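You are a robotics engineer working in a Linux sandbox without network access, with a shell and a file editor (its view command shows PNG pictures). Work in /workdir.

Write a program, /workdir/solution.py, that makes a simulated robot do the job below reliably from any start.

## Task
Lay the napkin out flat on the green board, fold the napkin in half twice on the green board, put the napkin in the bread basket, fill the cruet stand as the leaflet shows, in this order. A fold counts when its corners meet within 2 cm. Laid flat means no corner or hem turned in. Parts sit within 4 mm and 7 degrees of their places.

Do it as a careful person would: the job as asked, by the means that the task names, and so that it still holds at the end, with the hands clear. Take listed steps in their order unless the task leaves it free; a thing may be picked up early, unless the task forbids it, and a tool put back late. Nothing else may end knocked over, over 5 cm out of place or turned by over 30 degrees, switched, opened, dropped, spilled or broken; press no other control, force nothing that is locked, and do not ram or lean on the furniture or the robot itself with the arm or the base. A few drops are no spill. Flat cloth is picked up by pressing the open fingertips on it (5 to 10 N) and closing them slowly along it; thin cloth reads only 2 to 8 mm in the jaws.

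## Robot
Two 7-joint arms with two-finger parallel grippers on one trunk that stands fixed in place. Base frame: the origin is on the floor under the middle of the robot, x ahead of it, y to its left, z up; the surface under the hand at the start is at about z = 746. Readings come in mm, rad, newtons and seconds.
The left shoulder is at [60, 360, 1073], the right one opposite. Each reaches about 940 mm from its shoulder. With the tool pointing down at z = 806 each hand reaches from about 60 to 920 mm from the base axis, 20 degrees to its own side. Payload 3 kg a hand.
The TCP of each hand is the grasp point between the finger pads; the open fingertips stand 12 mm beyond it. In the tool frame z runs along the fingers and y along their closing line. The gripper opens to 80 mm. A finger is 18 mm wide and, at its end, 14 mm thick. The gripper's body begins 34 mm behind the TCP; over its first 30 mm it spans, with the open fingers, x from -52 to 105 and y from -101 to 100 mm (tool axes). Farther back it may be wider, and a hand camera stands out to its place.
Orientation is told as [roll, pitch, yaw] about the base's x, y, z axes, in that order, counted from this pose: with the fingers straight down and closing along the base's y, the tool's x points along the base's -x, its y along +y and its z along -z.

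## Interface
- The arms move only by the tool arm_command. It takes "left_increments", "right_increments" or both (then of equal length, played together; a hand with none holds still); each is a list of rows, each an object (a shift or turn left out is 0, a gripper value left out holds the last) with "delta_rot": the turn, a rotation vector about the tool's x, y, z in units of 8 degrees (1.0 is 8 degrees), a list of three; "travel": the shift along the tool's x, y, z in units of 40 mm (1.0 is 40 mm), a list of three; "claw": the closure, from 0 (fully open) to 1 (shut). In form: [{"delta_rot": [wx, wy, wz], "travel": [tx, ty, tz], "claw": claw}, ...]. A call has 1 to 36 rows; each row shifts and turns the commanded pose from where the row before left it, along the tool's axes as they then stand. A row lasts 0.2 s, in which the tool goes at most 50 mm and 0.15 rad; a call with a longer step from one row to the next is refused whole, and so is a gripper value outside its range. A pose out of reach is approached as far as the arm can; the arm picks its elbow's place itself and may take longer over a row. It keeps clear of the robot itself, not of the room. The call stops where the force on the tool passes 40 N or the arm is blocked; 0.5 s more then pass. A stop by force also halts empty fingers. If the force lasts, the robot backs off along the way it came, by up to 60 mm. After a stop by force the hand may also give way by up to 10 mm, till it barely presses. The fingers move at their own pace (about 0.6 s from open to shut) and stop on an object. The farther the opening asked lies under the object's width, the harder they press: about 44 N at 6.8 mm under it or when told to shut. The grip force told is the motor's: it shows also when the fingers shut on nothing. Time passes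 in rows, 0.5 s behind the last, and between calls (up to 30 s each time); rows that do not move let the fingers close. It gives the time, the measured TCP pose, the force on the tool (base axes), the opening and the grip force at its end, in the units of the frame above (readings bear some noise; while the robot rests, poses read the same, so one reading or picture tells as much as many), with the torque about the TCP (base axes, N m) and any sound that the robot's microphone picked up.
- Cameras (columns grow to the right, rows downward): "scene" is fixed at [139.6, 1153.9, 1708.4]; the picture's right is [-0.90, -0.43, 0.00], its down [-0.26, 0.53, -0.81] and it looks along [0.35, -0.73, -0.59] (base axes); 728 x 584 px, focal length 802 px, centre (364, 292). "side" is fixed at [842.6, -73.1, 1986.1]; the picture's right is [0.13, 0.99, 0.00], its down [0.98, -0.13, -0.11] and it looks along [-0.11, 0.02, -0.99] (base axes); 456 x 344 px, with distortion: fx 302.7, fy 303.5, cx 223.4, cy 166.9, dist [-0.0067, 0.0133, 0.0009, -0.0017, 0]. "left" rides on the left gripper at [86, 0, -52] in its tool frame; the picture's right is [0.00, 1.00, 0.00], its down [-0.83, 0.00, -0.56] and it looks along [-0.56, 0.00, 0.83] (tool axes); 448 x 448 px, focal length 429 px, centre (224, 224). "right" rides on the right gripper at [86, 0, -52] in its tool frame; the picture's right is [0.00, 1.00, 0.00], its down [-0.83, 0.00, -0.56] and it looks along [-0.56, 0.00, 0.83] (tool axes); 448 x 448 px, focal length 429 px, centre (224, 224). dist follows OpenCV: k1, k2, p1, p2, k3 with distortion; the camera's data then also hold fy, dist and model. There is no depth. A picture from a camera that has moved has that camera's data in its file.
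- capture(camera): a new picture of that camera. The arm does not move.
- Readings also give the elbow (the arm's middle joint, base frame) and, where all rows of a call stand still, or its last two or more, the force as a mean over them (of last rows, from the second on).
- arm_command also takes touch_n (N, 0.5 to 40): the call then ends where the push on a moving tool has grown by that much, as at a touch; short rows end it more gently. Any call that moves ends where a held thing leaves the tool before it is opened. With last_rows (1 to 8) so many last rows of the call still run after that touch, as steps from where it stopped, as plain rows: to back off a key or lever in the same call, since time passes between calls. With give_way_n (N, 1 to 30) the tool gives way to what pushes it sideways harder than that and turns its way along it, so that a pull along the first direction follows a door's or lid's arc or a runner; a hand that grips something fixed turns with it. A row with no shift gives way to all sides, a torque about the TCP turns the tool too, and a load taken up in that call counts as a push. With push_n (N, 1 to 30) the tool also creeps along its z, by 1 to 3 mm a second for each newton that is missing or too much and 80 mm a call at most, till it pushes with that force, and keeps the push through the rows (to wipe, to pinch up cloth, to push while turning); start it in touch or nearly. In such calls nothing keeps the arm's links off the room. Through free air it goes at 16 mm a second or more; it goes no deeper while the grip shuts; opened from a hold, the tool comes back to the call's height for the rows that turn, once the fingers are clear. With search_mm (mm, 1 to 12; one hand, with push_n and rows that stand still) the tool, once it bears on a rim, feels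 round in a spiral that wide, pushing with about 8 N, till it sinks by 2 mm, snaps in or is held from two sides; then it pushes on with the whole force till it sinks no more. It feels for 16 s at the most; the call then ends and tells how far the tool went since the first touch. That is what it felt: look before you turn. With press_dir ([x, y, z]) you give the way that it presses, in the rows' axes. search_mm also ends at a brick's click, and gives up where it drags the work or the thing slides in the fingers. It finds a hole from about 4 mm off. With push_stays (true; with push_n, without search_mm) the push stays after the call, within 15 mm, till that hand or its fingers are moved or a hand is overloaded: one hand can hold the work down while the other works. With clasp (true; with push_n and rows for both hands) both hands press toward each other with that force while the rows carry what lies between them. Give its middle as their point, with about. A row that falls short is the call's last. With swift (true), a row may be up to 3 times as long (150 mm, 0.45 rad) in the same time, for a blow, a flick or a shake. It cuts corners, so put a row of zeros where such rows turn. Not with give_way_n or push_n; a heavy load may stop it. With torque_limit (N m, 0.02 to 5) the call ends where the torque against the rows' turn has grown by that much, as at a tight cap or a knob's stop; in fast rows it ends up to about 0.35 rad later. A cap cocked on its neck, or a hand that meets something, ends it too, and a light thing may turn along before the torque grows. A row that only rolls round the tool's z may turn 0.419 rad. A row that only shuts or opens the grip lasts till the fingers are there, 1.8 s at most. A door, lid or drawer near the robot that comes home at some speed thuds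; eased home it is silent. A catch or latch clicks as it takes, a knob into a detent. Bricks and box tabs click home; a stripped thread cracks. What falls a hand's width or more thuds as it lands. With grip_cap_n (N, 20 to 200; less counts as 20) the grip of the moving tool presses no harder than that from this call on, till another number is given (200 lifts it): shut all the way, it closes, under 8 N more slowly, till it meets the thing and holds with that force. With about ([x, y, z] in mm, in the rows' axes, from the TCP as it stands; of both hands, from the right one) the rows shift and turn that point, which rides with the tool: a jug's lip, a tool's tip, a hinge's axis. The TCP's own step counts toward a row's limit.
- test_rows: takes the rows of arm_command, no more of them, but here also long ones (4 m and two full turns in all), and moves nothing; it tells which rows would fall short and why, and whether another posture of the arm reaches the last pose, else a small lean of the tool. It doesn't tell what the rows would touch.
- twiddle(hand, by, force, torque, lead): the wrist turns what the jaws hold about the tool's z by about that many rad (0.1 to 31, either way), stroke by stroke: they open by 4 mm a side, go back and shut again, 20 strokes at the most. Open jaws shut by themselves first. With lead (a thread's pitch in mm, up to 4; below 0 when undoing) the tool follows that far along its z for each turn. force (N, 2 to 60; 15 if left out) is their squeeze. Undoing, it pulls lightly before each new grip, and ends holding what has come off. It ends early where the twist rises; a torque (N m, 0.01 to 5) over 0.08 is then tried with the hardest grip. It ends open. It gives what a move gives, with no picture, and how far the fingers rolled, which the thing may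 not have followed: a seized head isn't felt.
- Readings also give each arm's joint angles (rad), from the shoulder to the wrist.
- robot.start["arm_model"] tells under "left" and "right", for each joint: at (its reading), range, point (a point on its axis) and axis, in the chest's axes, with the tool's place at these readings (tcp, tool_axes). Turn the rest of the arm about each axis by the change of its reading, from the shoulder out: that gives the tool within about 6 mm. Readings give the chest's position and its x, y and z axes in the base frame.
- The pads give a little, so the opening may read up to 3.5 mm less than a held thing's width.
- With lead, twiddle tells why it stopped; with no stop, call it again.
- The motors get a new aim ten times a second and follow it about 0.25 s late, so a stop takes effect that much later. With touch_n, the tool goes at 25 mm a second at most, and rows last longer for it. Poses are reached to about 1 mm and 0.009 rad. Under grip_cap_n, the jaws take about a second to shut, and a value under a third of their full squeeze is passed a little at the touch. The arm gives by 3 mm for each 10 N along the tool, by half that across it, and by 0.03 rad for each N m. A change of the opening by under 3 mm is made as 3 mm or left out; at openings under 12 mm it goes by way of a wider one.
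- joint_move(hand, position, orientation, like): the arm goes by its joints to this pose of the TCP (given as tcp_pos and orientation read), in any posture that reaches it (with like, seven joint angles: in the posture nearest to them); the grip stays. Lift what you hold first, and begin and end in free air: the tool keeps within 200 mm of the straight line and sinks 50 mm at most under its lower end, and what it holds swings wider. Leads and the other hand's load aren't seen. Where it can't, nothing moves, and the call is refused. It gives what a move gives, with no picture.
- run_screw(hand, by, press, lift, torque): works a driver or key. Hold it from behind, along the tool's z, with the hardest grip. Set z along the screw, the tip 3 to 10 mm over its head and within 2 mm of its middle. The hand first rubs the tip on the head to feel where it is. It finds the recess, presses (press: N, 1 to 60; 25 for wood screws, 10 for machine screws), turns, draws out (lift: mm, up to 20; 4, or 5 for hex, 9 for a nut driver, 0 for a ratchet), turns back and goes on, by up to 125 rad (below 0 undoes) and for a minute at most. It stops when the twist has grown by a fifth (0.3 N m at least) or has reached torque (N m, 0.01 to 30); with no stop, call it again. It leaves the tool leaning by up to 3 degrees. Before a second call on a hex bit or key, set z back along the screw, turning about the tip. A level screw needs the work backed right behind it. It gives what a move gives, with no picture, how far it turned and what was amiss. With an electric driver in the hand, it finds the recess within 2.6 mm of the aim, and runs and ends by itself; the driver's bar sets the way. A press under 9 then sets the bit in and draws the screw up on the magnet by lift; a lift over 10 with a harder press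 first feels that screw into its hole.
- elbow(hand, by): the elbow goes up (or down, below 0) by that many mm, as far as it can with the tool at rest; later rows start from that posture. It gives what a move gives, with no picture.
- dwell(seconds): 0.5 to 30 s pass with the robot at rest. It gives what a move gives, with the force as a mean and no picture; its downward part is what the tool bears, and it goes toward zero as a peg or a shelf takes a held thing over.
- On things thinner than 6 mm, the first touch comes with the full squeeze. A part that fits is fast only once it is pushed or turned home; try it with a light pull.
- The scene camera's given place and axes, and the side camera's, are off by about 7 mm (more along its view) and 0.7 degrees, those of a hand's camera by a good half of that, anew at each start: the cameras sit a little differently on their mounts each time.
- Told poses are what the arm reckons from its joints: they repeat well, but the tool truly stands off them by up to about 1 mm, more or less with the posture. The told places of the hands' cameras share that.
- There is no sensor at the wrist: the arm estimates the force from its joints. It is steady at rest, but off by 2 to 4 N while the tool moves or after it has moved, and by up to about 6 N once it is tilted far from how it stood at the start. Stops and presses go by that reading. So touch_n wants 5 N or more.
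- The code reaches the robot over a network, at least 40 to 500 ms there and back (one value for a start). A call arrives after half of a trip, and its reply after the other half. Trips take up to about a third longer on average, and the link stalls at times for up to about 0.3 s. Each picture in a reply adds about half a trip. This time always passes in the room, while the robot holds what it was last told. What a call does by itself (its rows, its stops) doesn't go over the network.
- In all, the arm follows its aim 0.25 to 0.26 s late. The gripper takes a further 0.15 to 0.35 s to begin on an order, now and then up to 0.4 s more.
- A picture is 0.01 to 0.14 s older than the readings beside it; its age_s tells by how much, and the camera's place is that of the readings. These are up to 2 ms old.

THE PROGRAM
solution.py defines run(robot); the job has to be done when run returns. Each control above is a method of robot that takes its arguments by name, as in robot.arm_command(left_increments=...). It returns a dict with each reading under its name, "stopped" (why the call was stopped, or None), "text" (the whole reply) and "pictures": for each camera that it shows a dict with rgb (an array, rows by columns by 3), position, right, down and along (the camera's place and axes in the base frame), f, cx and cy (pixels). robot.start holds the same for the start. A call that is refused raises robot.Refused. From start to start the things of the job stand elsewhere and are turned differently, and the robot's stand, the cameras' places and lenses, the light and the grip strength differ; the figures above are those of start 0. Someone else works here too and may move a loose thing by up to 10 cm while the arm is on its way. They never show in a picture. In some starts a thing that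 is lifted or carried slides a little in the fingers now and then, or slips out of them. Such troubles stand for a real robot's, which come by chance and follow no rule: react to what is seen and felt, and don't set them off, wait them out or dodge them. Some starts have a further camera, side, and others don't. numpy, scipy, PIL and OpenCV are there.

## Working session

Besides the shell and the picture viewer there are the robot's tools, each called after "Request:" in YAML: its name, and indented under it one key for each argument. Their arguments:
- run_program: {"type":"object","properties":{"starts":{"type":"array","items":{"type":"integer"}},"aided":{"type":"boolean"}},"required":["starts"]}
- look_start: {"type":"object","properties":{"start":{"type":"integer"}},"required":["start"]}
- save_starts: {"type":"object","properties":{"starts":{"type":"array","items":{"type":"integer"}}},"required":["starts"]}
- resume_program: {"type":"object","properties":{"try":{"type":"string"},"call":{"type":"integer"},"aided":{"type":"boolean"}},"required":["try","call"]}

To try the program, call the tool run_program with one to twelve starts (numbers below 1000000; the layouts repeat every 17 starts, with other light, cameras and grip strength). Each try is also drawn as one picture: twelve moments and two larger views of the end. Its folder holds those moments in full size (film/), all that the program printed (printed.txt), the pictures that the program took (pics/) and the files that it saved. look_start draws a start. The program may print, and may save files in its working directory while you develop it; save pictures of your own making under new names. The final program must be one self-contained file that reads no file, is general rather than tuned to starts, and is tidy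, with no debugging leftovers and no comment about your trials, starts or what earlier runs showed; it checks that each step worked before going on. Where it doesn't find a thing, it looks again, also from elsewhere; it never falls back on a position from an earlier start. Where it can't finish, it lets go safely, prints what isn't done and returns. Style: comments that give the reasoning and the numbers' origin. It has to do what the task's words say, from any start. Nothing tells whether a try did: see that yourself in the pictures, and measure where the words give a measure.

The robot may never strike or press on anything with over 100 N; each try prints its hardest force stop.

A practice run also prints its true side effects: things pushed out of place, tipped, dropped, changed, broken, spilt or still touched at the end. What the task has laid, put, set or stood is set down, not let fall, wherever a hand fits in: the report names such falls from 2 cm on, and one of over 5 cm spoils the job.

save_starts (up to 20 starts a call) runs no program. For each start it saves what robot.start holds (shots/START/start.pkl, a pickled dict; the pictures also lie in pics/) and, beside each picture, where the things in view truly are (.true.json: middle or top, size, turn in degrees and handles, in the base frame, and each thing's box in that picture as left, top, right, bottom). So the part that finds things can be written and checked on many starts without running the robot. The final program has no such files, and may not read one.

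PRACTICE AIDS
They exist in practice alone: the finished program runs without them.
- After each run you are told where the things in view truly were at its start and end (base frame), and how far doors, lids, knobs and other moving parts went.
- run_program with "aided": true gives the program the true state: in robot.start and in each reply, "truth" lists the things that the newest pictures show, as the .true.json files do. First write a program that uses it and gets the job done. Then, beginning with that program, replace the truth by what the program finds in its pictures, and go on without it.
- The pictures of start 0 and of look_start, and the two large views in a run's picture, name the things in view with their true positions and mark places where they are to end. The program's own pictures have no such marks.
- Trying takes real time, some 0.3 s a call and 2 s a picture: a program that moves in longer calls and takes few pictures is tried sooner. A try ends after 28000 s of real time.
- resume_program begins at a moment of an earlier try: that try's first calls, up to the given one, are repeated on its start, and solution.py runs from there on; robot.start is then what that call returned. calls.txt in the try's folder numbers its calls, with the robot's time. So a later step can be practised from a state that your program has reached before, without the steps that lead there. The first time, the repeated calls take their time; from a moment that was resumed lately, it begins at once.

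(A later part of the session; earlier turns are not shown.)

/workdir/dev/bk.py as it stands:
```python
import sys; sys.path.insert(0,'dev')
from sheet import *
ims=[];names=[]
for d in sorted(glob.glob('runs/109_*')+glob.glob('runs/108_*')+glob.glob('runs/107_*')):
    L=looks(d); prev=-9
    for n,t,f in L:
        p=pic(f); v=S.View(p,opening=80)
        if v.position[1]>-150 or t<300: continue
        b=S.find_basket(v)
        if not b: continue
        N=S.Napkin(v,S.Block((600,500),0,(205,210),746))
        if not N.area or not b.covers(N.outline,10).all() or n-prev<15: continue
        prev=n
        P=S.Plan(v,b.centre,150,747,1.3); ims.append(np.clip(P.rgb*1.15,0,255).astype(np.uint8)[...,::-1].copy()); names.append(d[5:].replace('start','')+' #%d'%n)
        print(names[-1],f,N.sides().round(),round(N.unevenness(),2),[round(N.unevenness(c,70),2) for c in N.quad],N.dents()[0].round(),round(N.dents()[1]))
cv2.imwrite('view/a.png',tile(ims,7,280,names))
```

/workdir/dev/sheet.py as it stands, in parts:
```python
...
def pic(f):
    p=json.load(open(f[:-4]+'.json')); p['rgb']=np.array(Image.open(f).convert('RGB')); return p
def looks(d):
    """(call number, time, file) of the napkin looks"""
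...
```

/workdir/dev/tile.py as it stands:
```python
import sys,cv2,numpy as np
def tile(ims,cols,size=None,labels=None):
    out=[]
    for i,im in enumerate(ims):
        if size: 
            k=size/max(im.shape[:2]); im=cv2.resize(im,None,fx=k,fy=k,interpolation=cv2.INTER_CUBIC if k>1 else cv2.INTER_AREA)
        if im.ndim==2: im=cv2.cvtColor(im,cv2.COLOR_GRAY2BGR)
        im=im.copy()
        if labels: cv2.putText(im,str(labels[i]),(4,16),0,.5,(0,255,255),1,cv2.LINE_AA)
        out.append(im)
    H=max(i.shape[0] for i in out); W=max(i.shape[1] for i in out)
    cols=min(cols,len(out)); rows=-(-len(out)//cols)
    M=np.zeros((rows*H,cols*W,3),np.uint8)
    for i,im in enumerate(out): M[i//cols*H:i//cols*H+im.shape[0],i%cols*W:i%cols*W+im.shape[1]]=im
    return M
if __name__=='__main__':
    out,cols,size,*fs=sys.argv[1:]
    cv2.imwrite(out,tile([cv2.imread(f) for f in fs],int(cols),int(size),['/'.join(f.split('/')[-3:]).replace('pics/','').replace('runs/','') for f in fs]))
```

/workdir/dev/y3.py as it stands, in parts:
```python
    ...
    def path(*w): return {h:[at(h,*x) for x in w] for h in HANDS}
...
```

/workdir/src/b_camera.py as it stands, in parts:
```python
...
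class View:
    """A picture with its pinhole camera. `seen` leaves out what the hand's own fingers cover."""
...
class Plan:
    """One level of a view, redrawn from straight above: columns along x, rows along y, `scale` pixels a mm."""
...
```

```bash
cd /workdir && python - <<'E'
import sys; sys.path.insert(0,'dev')
import sheet
d='runs/109_start129'
L=sheet.looks(d)
calls=[l.split() for l in open(d+'/calls.txt') if l[0].isdigit()]
T={int(c[0]):float(c[1]) for c in calls}; K={int(c[0]):c[3] for c in calls}
for i,((n,t,f),(n2,t2,f2)) in enumerate(zip(L,L[1:])):
    seq=' '.join(('%.1f'%(T[k]-T[k-1]) if K[k]=='arm_command' else K[k][0]) for k in range(n+1,n2+1))
    if n2-n<26: print(i,n,int(t),'|',seq)
    else: print(i,n,int(t),'| long',n2-n)
E
```

```text
0 43 99 | long 74
1 117 231 | long 70
2 187 350 | long 73
3 260 476 | long 71
4 331 590 | 4.2 1.4 2.4 2.2 1.2 1.2 1.6 2.2 1.9 3.1 1.4 1.8 3.0 0.8 3.2 e 3.8 c
5 349 627 | 5.4 1.4 2.3 1.6 1.2 0.8 5.0 c
6 357 644 | 0.9 c
7 359 645 | 4.8 1.4 2.4 1.8 1.2 1.2 1.6 2.2 2.0 3.1 1.4 1.7 3.0 0.8 3.2 e 3.9 c
8 377 682 | 5.3 1.4 2.3 1.6 1.2 0.8 5.0 e c
9 386 701 | 4.6 1.4 2.4 1.8 1.2 1.4 1.8 2.2 2.0 3.2 1.3 1.8 3.0 0.8 3.2 e 3.8 e c
10 405 739 | 6.4 1.4 3.5 7.0 1.6 0.8 e 6.2 e c
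11 415 769 | 5.2 1.4 2.4 1.5 1.3 0.7 5.1 c
12 423 786 | 5.3 1.4 2.4 1.6 1.1 0.8 5.1 c
13 431 804 | 1.0 c
14 433 805 | 1.2 c
15 435 806 | 4.6 1.4 2.4 2.8 1.1 1.3 1.5 2.2 2.0 3.0 1.9 2.5 4.7 d 5.8 2.6 1.2 6.2 j 0.8 4.6 c
16 457 863 | 4.3 1.5 2.4 2.2 1.2 1.4 1.8 2.2 2.0 3.0 1.9 1.8 3.0 0.8 3.2 e 3.9 e c
17 476 902 | 5.3 1.4 2.4 1.5 1.2 0.8 5.0 c
18 484 920 | 5.2 1.3 2.4 1.2 1.2 0.8 5.0 c
19 492 937 | 5.2 2.1 2.4 2.2 1.1 3.6 3.9 c
20 500 957 | 4.5 1.8 2.2 2.0 3.0 1.8 1.8 3.0 0.8 3.2 e 3.6 e c
21 514 987 | 4.6 1.4 2.3 1.2 1.2 3.4 3.8 c
22 522 1005 | 4.3 1.4 2.4 1.2 1.2 3.4 3.9 e c
23 531 1025 | 4.5 1.5 2.2 2.0 3.0 1.9 1.8 3.0 0.8 3.9 e 3.9 c
24 544 1054 | 5.5 2.2 2.5 5.4 1.1 3.3 e 2.8 c
25 553 1079 | 3.8 1.3 2.4 2.2 1.2 3.6 e 3.2 e c
26 563 1099 | 4.5 1.8 2.2 2.0 3.0 2.1 1.8 2.9 0.8 3.4 e 3.8 c
27 576 1129 | 5.2 1.5 2.4 1.4 1.2 3.2 e 4.6 c
28 585 1149 | 4.5 1.4 2.3 1.2 1.2 3.4 3.9 c
29 593 1167 | 1.0 0.8 c
30 596 1169 | 5.2 1.4 2.3 2.2 1.2 0.8 5.0 c
31 604 1187 | 4.4 1.4 2.4 2.2 1.1 3.7 3.2 c
32 612 1206 | 4.4 1.8 2.1 2.0 3.3 1.9 1.7 3.0 0.8 3.4 e 3.8 c
33 625 1235 | 4.3 1.4 2.4 1.1 1.2 3.3 3.8 c
34 633 1253 | 4.5 1.4 2.4 1.2 1.2 3.4 3.8 c
35 641 1271 | 4.9 1.7 3.0 1.9 4.5 1.4 1.8 3.0 0.7 3.6 e 4.0 e c
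36 655 1304 | 5.0 1.4 2.4 5.3 1.2 3.6 e 2.8 c
37 664 1327 | 4.4 1.4 2.4 2.3 1.2 3.4 e 3.8 e c
38 674 1349 | 4.6 1.8 2.2 2.0 2.9 1.9 3.2 c c 2.8 2.2 1.3 1.0 2.2 1.2 3.2 e 3.8 c
39 693 1386 | 4.2 1.4 2.4 5.3 1.2 4.4 0.8 j 0.8 2.8 e c
40 705 1417 | 3.9 3.6 j 3.7 e 1.8 2.4 1.7 3.0 1.9 2.3 3.0 1.2 3.4 j 0.8 3.7 e c
41 724 1463 | 4.2 3.7 j 5.5 e 1.6 2.3 1.4 1.2 3.7 j 0.8 2.8 c
42 738 1499 | 4.5 e 1.4 2.4 1.2 2.0 3.8 e 2.9 c
43 748 1519 | 4.7 2.5 3.0 1.8 3.2 2.0 3.7 c c 3.1 2.2 1.7 0.9 2.2 4.2 1.3 3.6 3.8 c
44 767 1564 | 6.7 1.4 2.4 7.0 1.1 3.4 c 0.9 3.4 e c
45 778 1592 | 5.2 1.3 2.4 0.8 1.3 5.0 c 0.9 3.3 e c
46 789 1614 | 3.5 1.8 2.4 1.7 3.0 1.4 1.8 2.9 0.8 0.8 3.6 e c
47 802 1639 | 5.2 1.4 2.4 1.0 1.2 4.5 c 0.9 3.0 e c
48 813 1660 | 5.2 1.4 2.3 1.4 1.2 5.6 c 1.0 3.4 e c
49 824 1683 | 3.5 1.9 2.4 2.0 3.0 1.3 1.8 3.0 0.8 0.8 3.4 c
50 836 1707 | 5.2 1.4 2.4 1.0 1.2 4.7 c 0.9 3.8 e c
51 847 1729 | 5.3 1.4 2.4 1.3 1.2 4.6 c 0.9 3.4 e c
52 858 1751 | 3.4 1.9 2.5 2.0 3.0 1.3 2.0 3.0 0.7 0.8 3.4 e c
53 871 1776 | 5.3 1.5 2.4 0.9 1.2 4.7 c 0.9 3.0 e c
54 882 1798 | 5.2 1.4 2.3 1.4 1.2 4.6 c 0.9 3.4 e c
55 893 1819 | 3.5 1.8 2.3 2.0 3.0 1.4 1.8 2.9 0.8 0.8 3.4 e c
56 906 1844 | 5.2 1.5 2.4 1.0 1.2 4.8 c 0.9 3.1 e c
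57 917 1866 | 5.3 1.4 2.4 1.3 1.2 4.6 c 0.9 3.2 e c
58 928 1888 | 3.4 1.8 2.4 2.0 2.9 1.4 2.0 2.9 0.8 0.8 3.4 e c
59 941 1913 | 5.2 1.4 2.4 1.0 1.2 4.7 c 0.9 3.0 e c
60 952 1934 | 1.0 0.8 c
61 955 1936 | long 99
62 1054 2105 | long 44
63 1098 2199 | long 44
64 1142 2290 | long 73
65 1215 2423 | long 104
66 1319 2600 | 4.9 1.4 2.4 3.7 1.2 5.5 4.9 e c
67 1328 2626 | 1.9 c
68 1330 2628 | 4.3 e 1.4 2.4 2.2 1.1 1.4 1.7 2.2 2.0 3.2 1.9 2.6 4.6 d 5.7 4.2 1.3 4.6 e 4.0 j 6.8 c
69 1354 2693 | 5.1 1.4 2.4 1.2 1.9 0.8 5.0 c
70 1362 2711 | 4.1 1.4 2.4 2.2 1.1 3.7 3.2 e c
71 1371 2730 | 4.4 1.6 2.2 2.0 3.0 1.9 3.2 c c 2.9 2.2 1.5 1.0 2.2 1.2 3.2 e 4.1 c
72 1390 2768 | 4.4 1.4 2.3 5.4 1.2 4.3 0.8 j 0.8 2.8 e c
73 1402 2800 | 4.1 4.4 j 3.9 e 1.7 3.7 1.8 3.1 1.5 3.9 c c 3.1 2.2 1.5 1.0 2.2 4.2 1.2 3.4 3.8 e c
74 1426 2854 | 6.8 1.3 2.4 6.6 1.2 3.2 c 0.9 3.3 e c
75 1437 2882 | 5.0 1.3 2.4 1.0 1.2 4.8 c 0.9 3.2 e c
76 1448 2904 | 3.4 1.8 2.9 2.0 3.0 1.9 3.5 5.1 5.5 1.5 1.2 1.5 0.8 4.2 c
```

```bash
cd /workdir && cat > dev/zoom.py <<'E'
import sys; sys.path.insert(0,'dev')
import sheet, numpy as np, cv2
from sheet import S,pic,tile
d='runs/'+sys.argv[1]; L=sheet.looks(d); ims=[];names=[]
for i in map(int,sys.argv[2].split(',')):
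    n,t,f=L[i]; v=S.View(pic(f),opening=80); P=S.Plan(v,np.array([float(sys.argv[3]),float(sys.argv[4])]),int(sys.argv[5]),747)
    ims.append(cv2.resize(np.clip(P.rgb*1.15,0,255).astype(np.uint8)[...,::-1].copy(),(390,390),interpolation=cv2.INTER_CUBIC)); names.append('%d #%d %ds'%(i,n,t))
cv2.imwrite('view/a.png',tile(ims,4,390,names))
E
python dev/zoom.py 109_start129 45,46,47,49,50,52,53,55,58,59,75,76 330 -80 150; cat dev/sheet.py | head -0; grep -n "def feel_table_edge" -A32 src/e_survey.py
```

```text
182:    def feel_table_edge(self):
183-        """Touch the table's front with the shut fingers; the outer one stands 14 mm before the TCP."""
184-        def spot(u, z):
185-            return pose(self.board.world((u, -60)), z, self.board.yaw + 90)
186-        for start in (self.table_edge - 34, self.table_edge - 70):
187-            if self.go({"right": spot(start, TABLE_Z + 50)}, 0) or self.move({"right": spot(start, TABLE_Z + 2)}, 5, touch_n=8):
188-                self.move({"right": spot(start, TABLE_Z + 50)}, 15)
189-                continue
190-            touched = self.move({"right": spot(-self.board.half[0] - 20, TABLE_Z + 2)}, 3, touch_n=6)
191-            edge = self.board.local(self.at("right"))[0] + 14
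192-            debug("edge", edge, self.force("right"), touched)
193-            self.move({"right": [spot(edge - 24, TABLE_Z + 2), spot(edge - 24, TABLE_Z + 60)]}, 15)
194-            if touched:
195-                self.table_edge = edge
196-                return
197-        raise GiveUp("the table's front edge is not to be felt")
```

View /workdir/view/a.png

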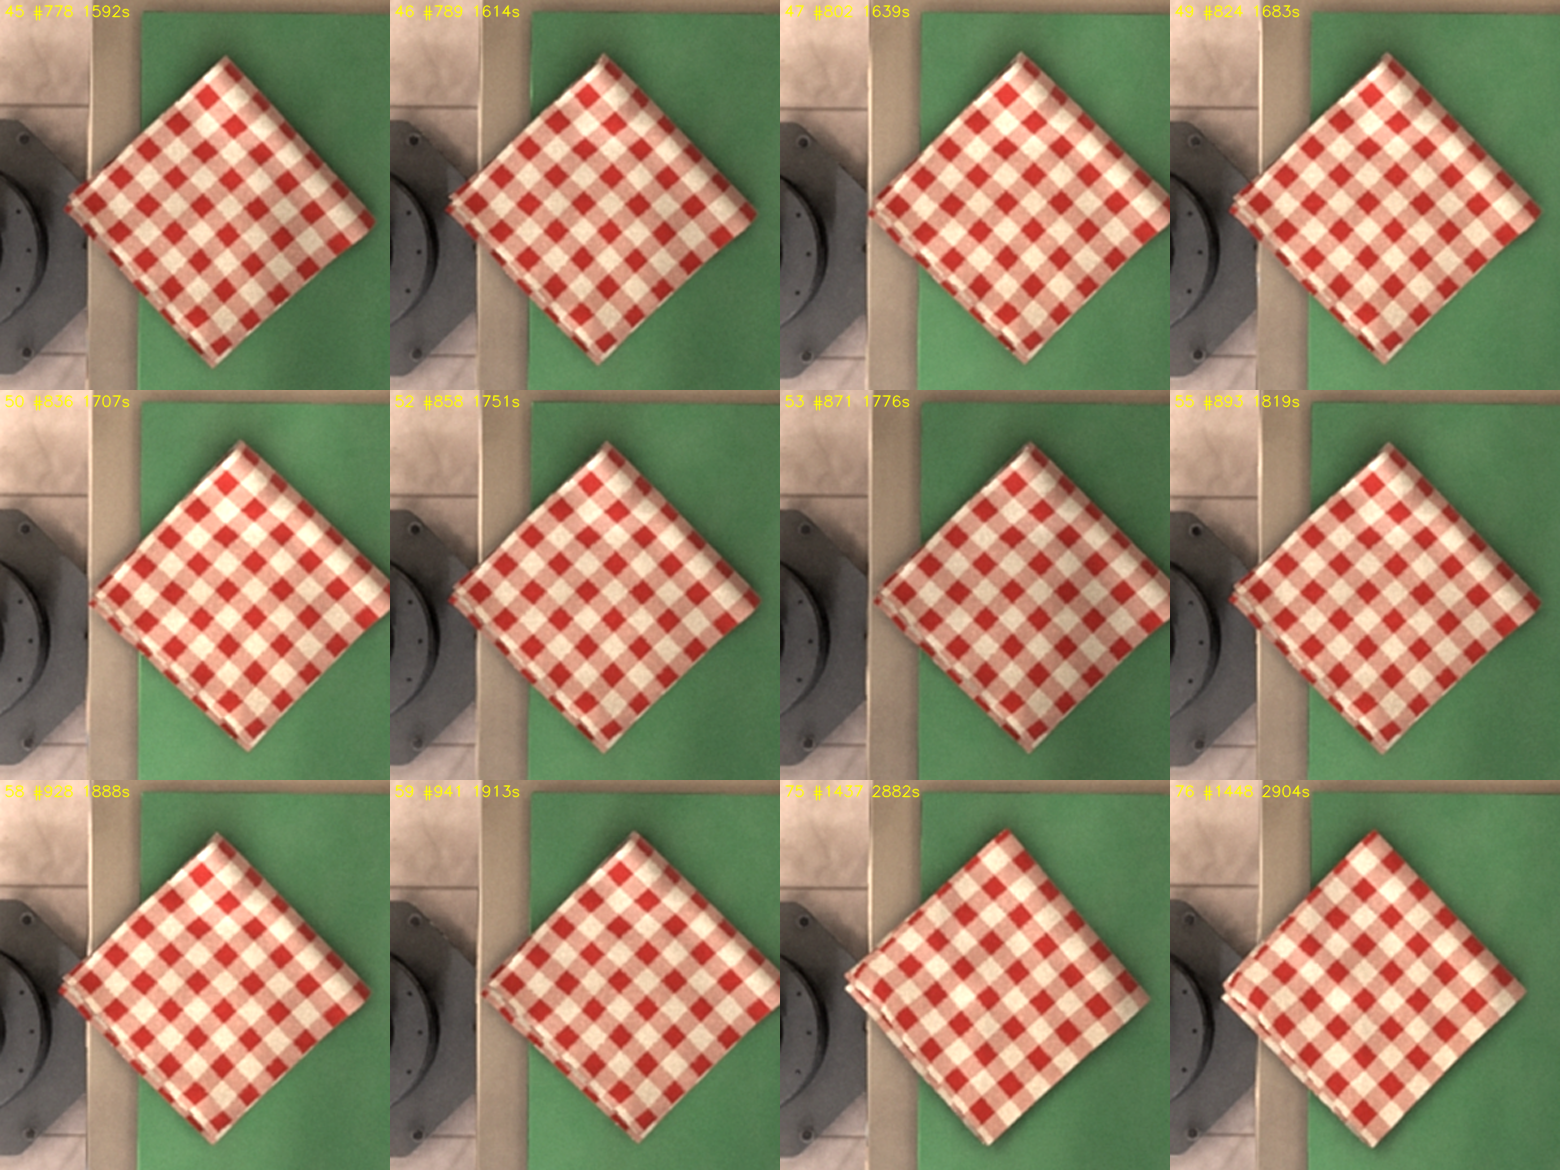

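```bash
cd /workdir && python dev/zoom.py 109_start129 16,17,20,21,23,24,26,27,32,33,35,38 420 -60 210; python dev/bk.py 2>&1 | tail -45
```

```text
107_100 #239 runs/107_start100/pics/281_right.png [159. 161. 161. 162.] 0.22 [np.float64(0.22), np.float64(0.13), np.float64(0.21), np.float64(0.12)] [3. 1. 8. 3.] 3
107_102 #200 runs/107_start102/pics/238_right.png [147. 162. 168. 157.] 6.5 [np.float64(6.5), np.float64(0.3), np.float64(0.15), np.float64(0.38)] [ 1. 16.  1.  8.] 4
107_104 #238 runs/107_start104/pics/276_right.png [160. 160. 157. 162.] 0.18 [np.float64(0.18), np.float64(0.08), np.float64(0.1), np.float64(0.12)] [4. 1. 2. 2.] 4
107_105 #193 runs/107_start105/pics/230_right.png [159. 169. 170. 170.] 0.19 [np.float64(0.16), np.float64(0.18), np.float64(0.1), np.float64(0.19)] [0. 8. 3. 5.] 5
107_107 #203 runs/107_start107/pics/241_right.png [175. 159. 156. 171.] 0.19 [np.float64(0.09), np.float64(0.16), np.float64(0.13), np.float64(0.19)] [1. 7. 2. 6.] 4
107_110 #222 runs/107_start110/pics/262_right.png [168. 162. 167. 167.] 0.18 [np.float64(0.18), np.float64(0.17), np.float64(0.14), np.float64(0.13)] [ 3. 12.  7.  4.] 4
107_111 #190 runs/107_start111/pics/227_right.png [165. 173. 166. 161.] 0.23 [np.float64(0.23), np.float64(0.14), np.float64(0.23), np.float64(0.14)] [ 4. 10.  8.  3.] 3
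107_98 #251 runs/107_start98/pics/292_right.png [158. 171. 168. 151.] 0.19 [np.float64(0.16), np.float64(0.08), np.float64(0.14), np.float64(0.19)] [5. 2. 6. 8.] 5
108_114 #301 runs/108_start114/pics/346_right.png [158. 156. 167. 164.] 0.15 [np.float64(0.11), np.float64(0.14), np.float64(0.15), np.float64(0.15)] [0. 2. 3. 2.] 2
108_117 #288 runs/108_start117/pics/330_right.png [162. 157. 162. 166.] 0.21 [np.float64(0.2), np.float64(0.09), np.float64(0.21), np.float64(0.12)] [6. 0. 6. 5.] 3
108_118 #312 runs/108_start118/pics/356_right.png [160. 177. 172. 169.] 0.31 [np.float64(0.18), np.float64(0.08), np.float64(0.31), np.float64(0.21)] [ 1.  4. 14.  9.] 3
108_119 #245 runs/108_start119/pics/284_right.png [172. 159. 168. 168.] 0.24 [np.float64(0.08), np.float64(0.18), np.float64(0.12), np.float64(0.24)] [9. 5. 5. 7.] 5
108_120 #219 runs/108_start120/pics/260_right.png [165. 167. 154. 158.] 0.66 [np.float64(0.66), np.float64(0.22), np.float64(0.12), np.float64(0.23)] [6. 5. 1. 0.] 4
108_122 #271 runs/108_start122/pics/313_right.png [148. 158. 151. 151.] 0.17 [np.float64(0.1), np.float64(0.17), np.float64(0.12), np.float64(0.16)] [0. 8. 4. 2.] 3
108_124 #213 runs/108_start124/pics/250_right.png [164. 169. 161. 169.] 0.24 [np.float64(0.14), np.float64(0.1), np.float64(0.24), np.float64(0.13)] [1. 7. 5. 5.] 5
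109_125 #438 runs/109_start125/pics/491_right.png [168. 168. 171. 170.] 0.23 [np.float64(0.12), np.float64(0.23), np.float64(0.17), np.float64(0.16)] [2. 3. 3. 3.] 3
109_126 #259 runs/109_start126/pics/304_right.png [163. 167. 133. 167.] 5.56 [np.float64(0.39), np.float64(0.19), np.float64(0.59), np.float64(0.38)] [11.  4.  5.  2.] 5
109_126 #746 runs/109_start126/pics/810_right.png [165. 166. 138. 166.] 6.41 [np.float64(0.39), np.float64(0.17), np.float64(0.22), np.float64(4.67)] [7. 6. 2. 0.] 3
109_127 #268 runs/109_start127/pics/312_right.png [161. 168. 166. 166.] 0.23 [np.float64(0.14), np.float64(0.09), np.float64(0.23), np.float64(0.12)] [1. 3. 8. 4.] 3
109_128 #279 runs/109_start128/pics/324_right.png [149. 151. 170. 154.] 0.34 [np.float64(0.16), np.float64(0.16), np.float64(0.11), np.float64(0.34)] [1. 1. 1. 3.] 5
109_129 #1463 runs/109_start129/pics/1537_right.png [163. 171. 161. 170.] 0.17 [np.float64(0.17), np.float64(0.15), np.float64(0.1), np.float64(0.16)] [2. 4. 1. 2.] 4
109_130 #898 runs/109_start130/pics/964_right.png [170. 166. 165. 165.] 0.31 [np.float64(0.31), np.float64(0.14), np.float64(0.12), np.float64(0.22)] [7. 1. 2. 1.] 4
109_131 #229 runs/109_start131/pics/271_right.png [151. 164. 170. 150.] 0.47 [np.float64(0.47), np.float64(0.39), np.float64(0.24), np.float64(0.45)] [ 8. 13.  1. 10.] 9
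109_132 #261 runs/109_start132/pics/305_right.png [173. 172. 170. 155.] 0.31 [np.float64(0.31), np.float64(0.09), np.float64(0.18), np.float64(0.22)] [5. 1. 4. 9.] 6
109_133 #378 runs/109_start133/pics/429_right.png [162. 174. 180. 152.] 2.81 [np.float64(0.23), np.float64(0.13), np.float64(0.2), np.float64(2.81)] [ 3.  3.  9. 19.] 11
109_134 #201 runs/109_start134/pics/242_right.png [166. 162. 169. 167.] 0.24 [np.float64(0.14), np.float64(0.12), np.float64(0.24), np.float64(0.13)] [11.  5.  8.  4.] 3
109_135 #194 runs/109_start135/pics/235_right.png [166. 166. 162. 165.] 0.21 [np.float64(0.19), np.float64(0.1), np.float64(0.21), np.float64(0.14)] [12.  8.  9.  2.] 3
109_136 #216 runs/109_start136/pics/254_right.png [163. 161. 167. 168.] 0.2 [np.float64(0.19), np.float64(0.2), np.float64(0.15), np.float64(0.09)] [3. 4. 4. 1.] 5
```

```bash
cd /workdir && cat dev/bk.py; cat src/c_body.py
```

```text
import sys; sys.path.insert(0,'dev')
from sheet import *
ims=[];names=[]
for d in sorted(glob.glob('runs/109_*')+glob.glob('runs/108_*')+glob.glob('runs/107_*')):
    L=looks(d); prev=-9
    for n,t,f in L:
        p=pic(f); v=S.View(p,opening=80)
        if v.position[1]>-150 or t<300: continue
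        b=S.find_basket(v)
        if not b: continue
        N=S.Napkin(v,S.Block((600,500),0,(205,210),746))
        if not N.area or not b.covers(N.outline,10).all() or n-prev<15: continue
        prev=n
        P=S.Plan(v,b.centre,150,747,1.3); ims.append(np.clip(P.rgb*1.15,0,255).astype(np.uint8)[...,::-1].copy()); names.append(d[5:].replace('start','')+' #%d'%n)
        print(names[-1],f,N.sides().round(),round(N.unevenness(),2),[round(N.unevenness(c,70),2) for c in N.quad],N.dents()[0].round(),round(N.dents()[1]))
cv2.imwrite('view/a.png',tile(ims,7,280,names))


# ----------------------------------------------------------------------------- reach and clearance

SHOULDER = {"left": np.array([60.0, 360.0, 1073.0]), "right": np.array([60.0, -360.0, 1073.0])}
ARM_SPAN = 719.0        # shoulder to wrist centre with the arm straight, from the arm model
ARM_FOLDED = 230.0      # the same with the elbow 5 degrees from its end
WRIST_BACK = 207.0      # the wrist centre lies this far behind the TCP ...
WRIST_ASIDE = 88.0      # ... and this far off the tool's axis, toward the shoulder
# Joint 7 turns from -209 to 119 degrees (mirrored on the right); 15 degrees are kept in hand.
YAW_RANGE = {"left": (-194.0, 104.0), "right": (-104.0, 194.0)}


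def wrist_centres(hand, poses):
    z = axes(poses)[..., 2]
    on_axis = poses[..., :3] - WRIST_BACK * z
    home = SHOULDER[hand] - on_axis
    home -= z * (home * z).sum(-1, keepdims=True)
    return on_axis + WRIST_ASIDE * home / np.linalg.norm(home, axis=-1, keepdims=True)


def reach_left(hand, poses):
    """How many mm of reach are to spare at each pose; none at all where the wrist cannot turn that far."""
    poses = np.asarray(poses, float)
    arm = wrist_centres(hand, poses) - SHOULDER[hand]
    turn = poses[..., 3] - np.degrees(np.arctan2(arm[..., 1], arm[..., 0]))
    low, high = YAW_RANGE[hand]
    far = np.linalg.norm(arm, axis=-1)
    spare = np.minimum(ARM_SPAN - far, far - ARM_FOLDED)
    return np.where((turn < low) | (turn > high), -1000.0, spare)


def box_points(x, y, z, pitch):
    """Points on the faces of a box given by its three ranges."""
    ticks = [np.linspace(a, b, max(2, math.ceil(abs(b - a) / pitch) + 1)) for a, b in (x, y, z)]
    grid = np.stack(np.meshgrid(*ticks, indexing="ij"), -1)
    inner = np.zeros(grid.shape[:3], bool)
    inner[1:-1, 1:-1, 1:-1] = True
    return grid[~inner]


def finger_points(opening):
    """The pads are 18 x 14 mm; toward the body the fingers bend outward by 12 mm."""
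    half = opening / 2
    finger = np.vstack([box_points((-9, 9), (half, half + 14), (-6, 12), 6),
                        box_points((-10, 10), (half + 10, half + 20), (-15, -15), 6),
                        box_points((-11, 11), (half + 12, half + 26), (-34, -24), 8)])
    return np.vstack([finger, finger * [1, -1, 1]])


def body_points():
    """The gripper behind the fingers, as measured in pictures of one hand taken by the other."""
    around = np.array([heading(a) for a in range(0, 360, 20)])
    parts = [box_points((-20, 20), (-102, 102), (-62, -34), 10),
             box_points((-27, 27), (-102, 102), (-122, -76), 16),
             box_points((-52, -25), (-16, 16), (-90, -54), 10),
             box_points((76, 110), (-16, 16), (-93, -58), 11)]
    parts += [box_points((x, x), (-8, 8), (-122 + 0.45 * x, -106 + 0.45 * x), 16) for x in range(30, 80, 10)]
    parts += [np.column_stack([around * radius, np.full(len(around), z)])
              for radius, z in ((46, -120), (90, -125), (90, -155), (46, -190), (60, -230), (60, -300))]
    return np.vstack(parts)


BODY = body_points()


def hand_points(poses, points):
    poses = np.asarray(poses, float)
    return poses[..., None, :3] + points @ np.swapaxes(axes(poses), -1, -2)


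def arm_points(hand, p):
    """A coarse outline of hand, wrist and forearm, as centres and radii of balls."""
    tool = np.array([[0, y, z] for y in (-75, -25, 25, 75) for z in (-55, -95)] +
                    [[0, 0, -5], [93, 0, -75], [-35, 0, -72], [0, 0, -150], [0, 0, -210], [0, 0, -260]], float)
    radii = [33] * 8 + [30, 25, 25, 85, 55, 55] + [85, 70, 70]
    wrist = wrist_centres(hand, p)
    elbow = (wrist + SHOULDER[hand]) / 2 + [0, 0, 180]
    forearm = [wrist + (elbow - wrist) * k for k in (0, 0.3, 0.6)]
    return np.vstack([hand_points(p, tool), forearm]), np.array(radii, float)


def gap_between_arms(left, right):
    (a, ra), (b, rb) = arm_points("left", left), arm_points("right", right)
    return float((np.linalg.norm(a[:, None] - b[None], axis=-1) - ra[:, None] - rb[None]).min())
```

```bash
cd /workdir && python dev/zoom.py 109_start129 16,17,20,21,23,24,26,27,32,33,35,38 420 -60 210
```

```text
(no output)
```

View /workdir/view/a.png

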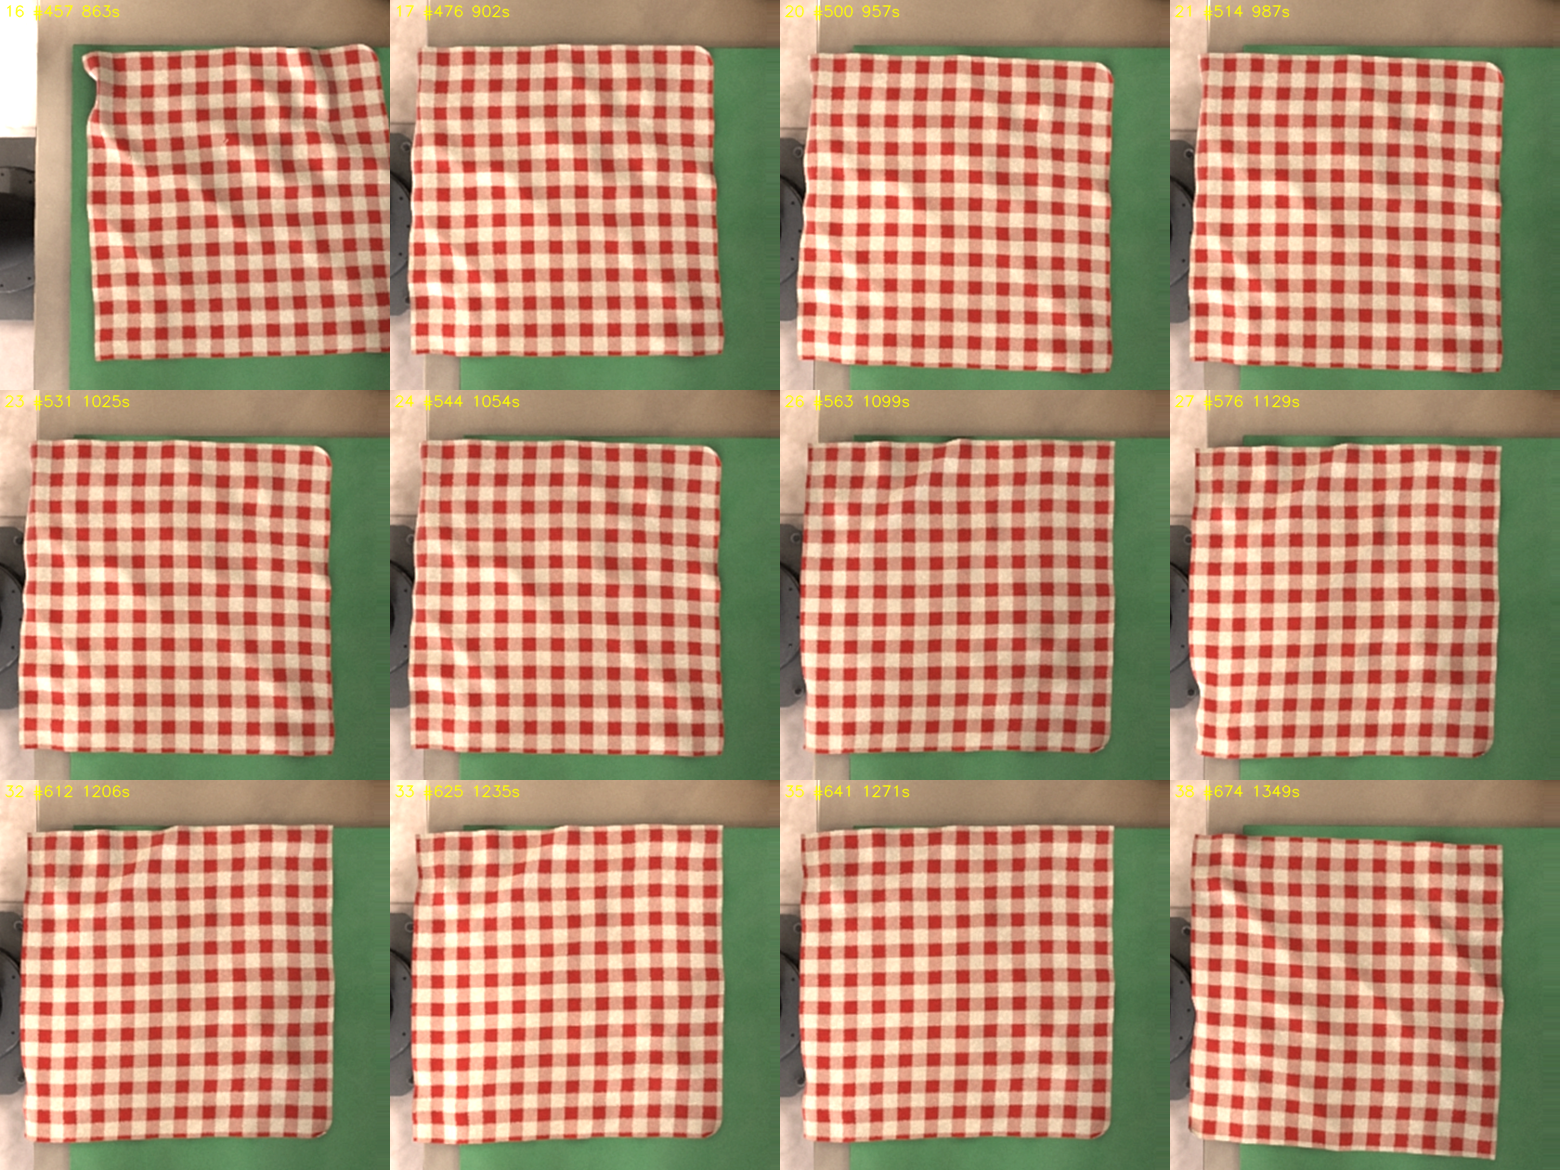

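```bash
cd /workdir && grep -h -H "^.\{0,12\}edge " runs/10[3-8]_*/printed.txt | cut -c1-150 | head -40; grep -H "scoop" runs/107_start112/printed.txt | head; ls runs | tail -45 | tr '\n' ' '; head -c 1500 runs/108_start114/printed.txt
```

```text
106_start108 106_start110 106_start113 106_start72 106_start73 106_start75 106_start78 106_start80 106_start81 107_start100 107_start102 107_start103 107_start104 107_start105 107_start107 107_start108 107_start110 107_start111 107_start112 107_start113 107_start98 108_start114 108_start115 108_start116 108_start117 108_start118 108_start119 108_start120 108_start121 108_start122 108_start123 108_start124 108_start125 109_start125 109_start126 109_start127 109_start128 109_start129 109_start130 109_start131 109_start132 109_start133 109_start134 109_start135 109_start136 
```

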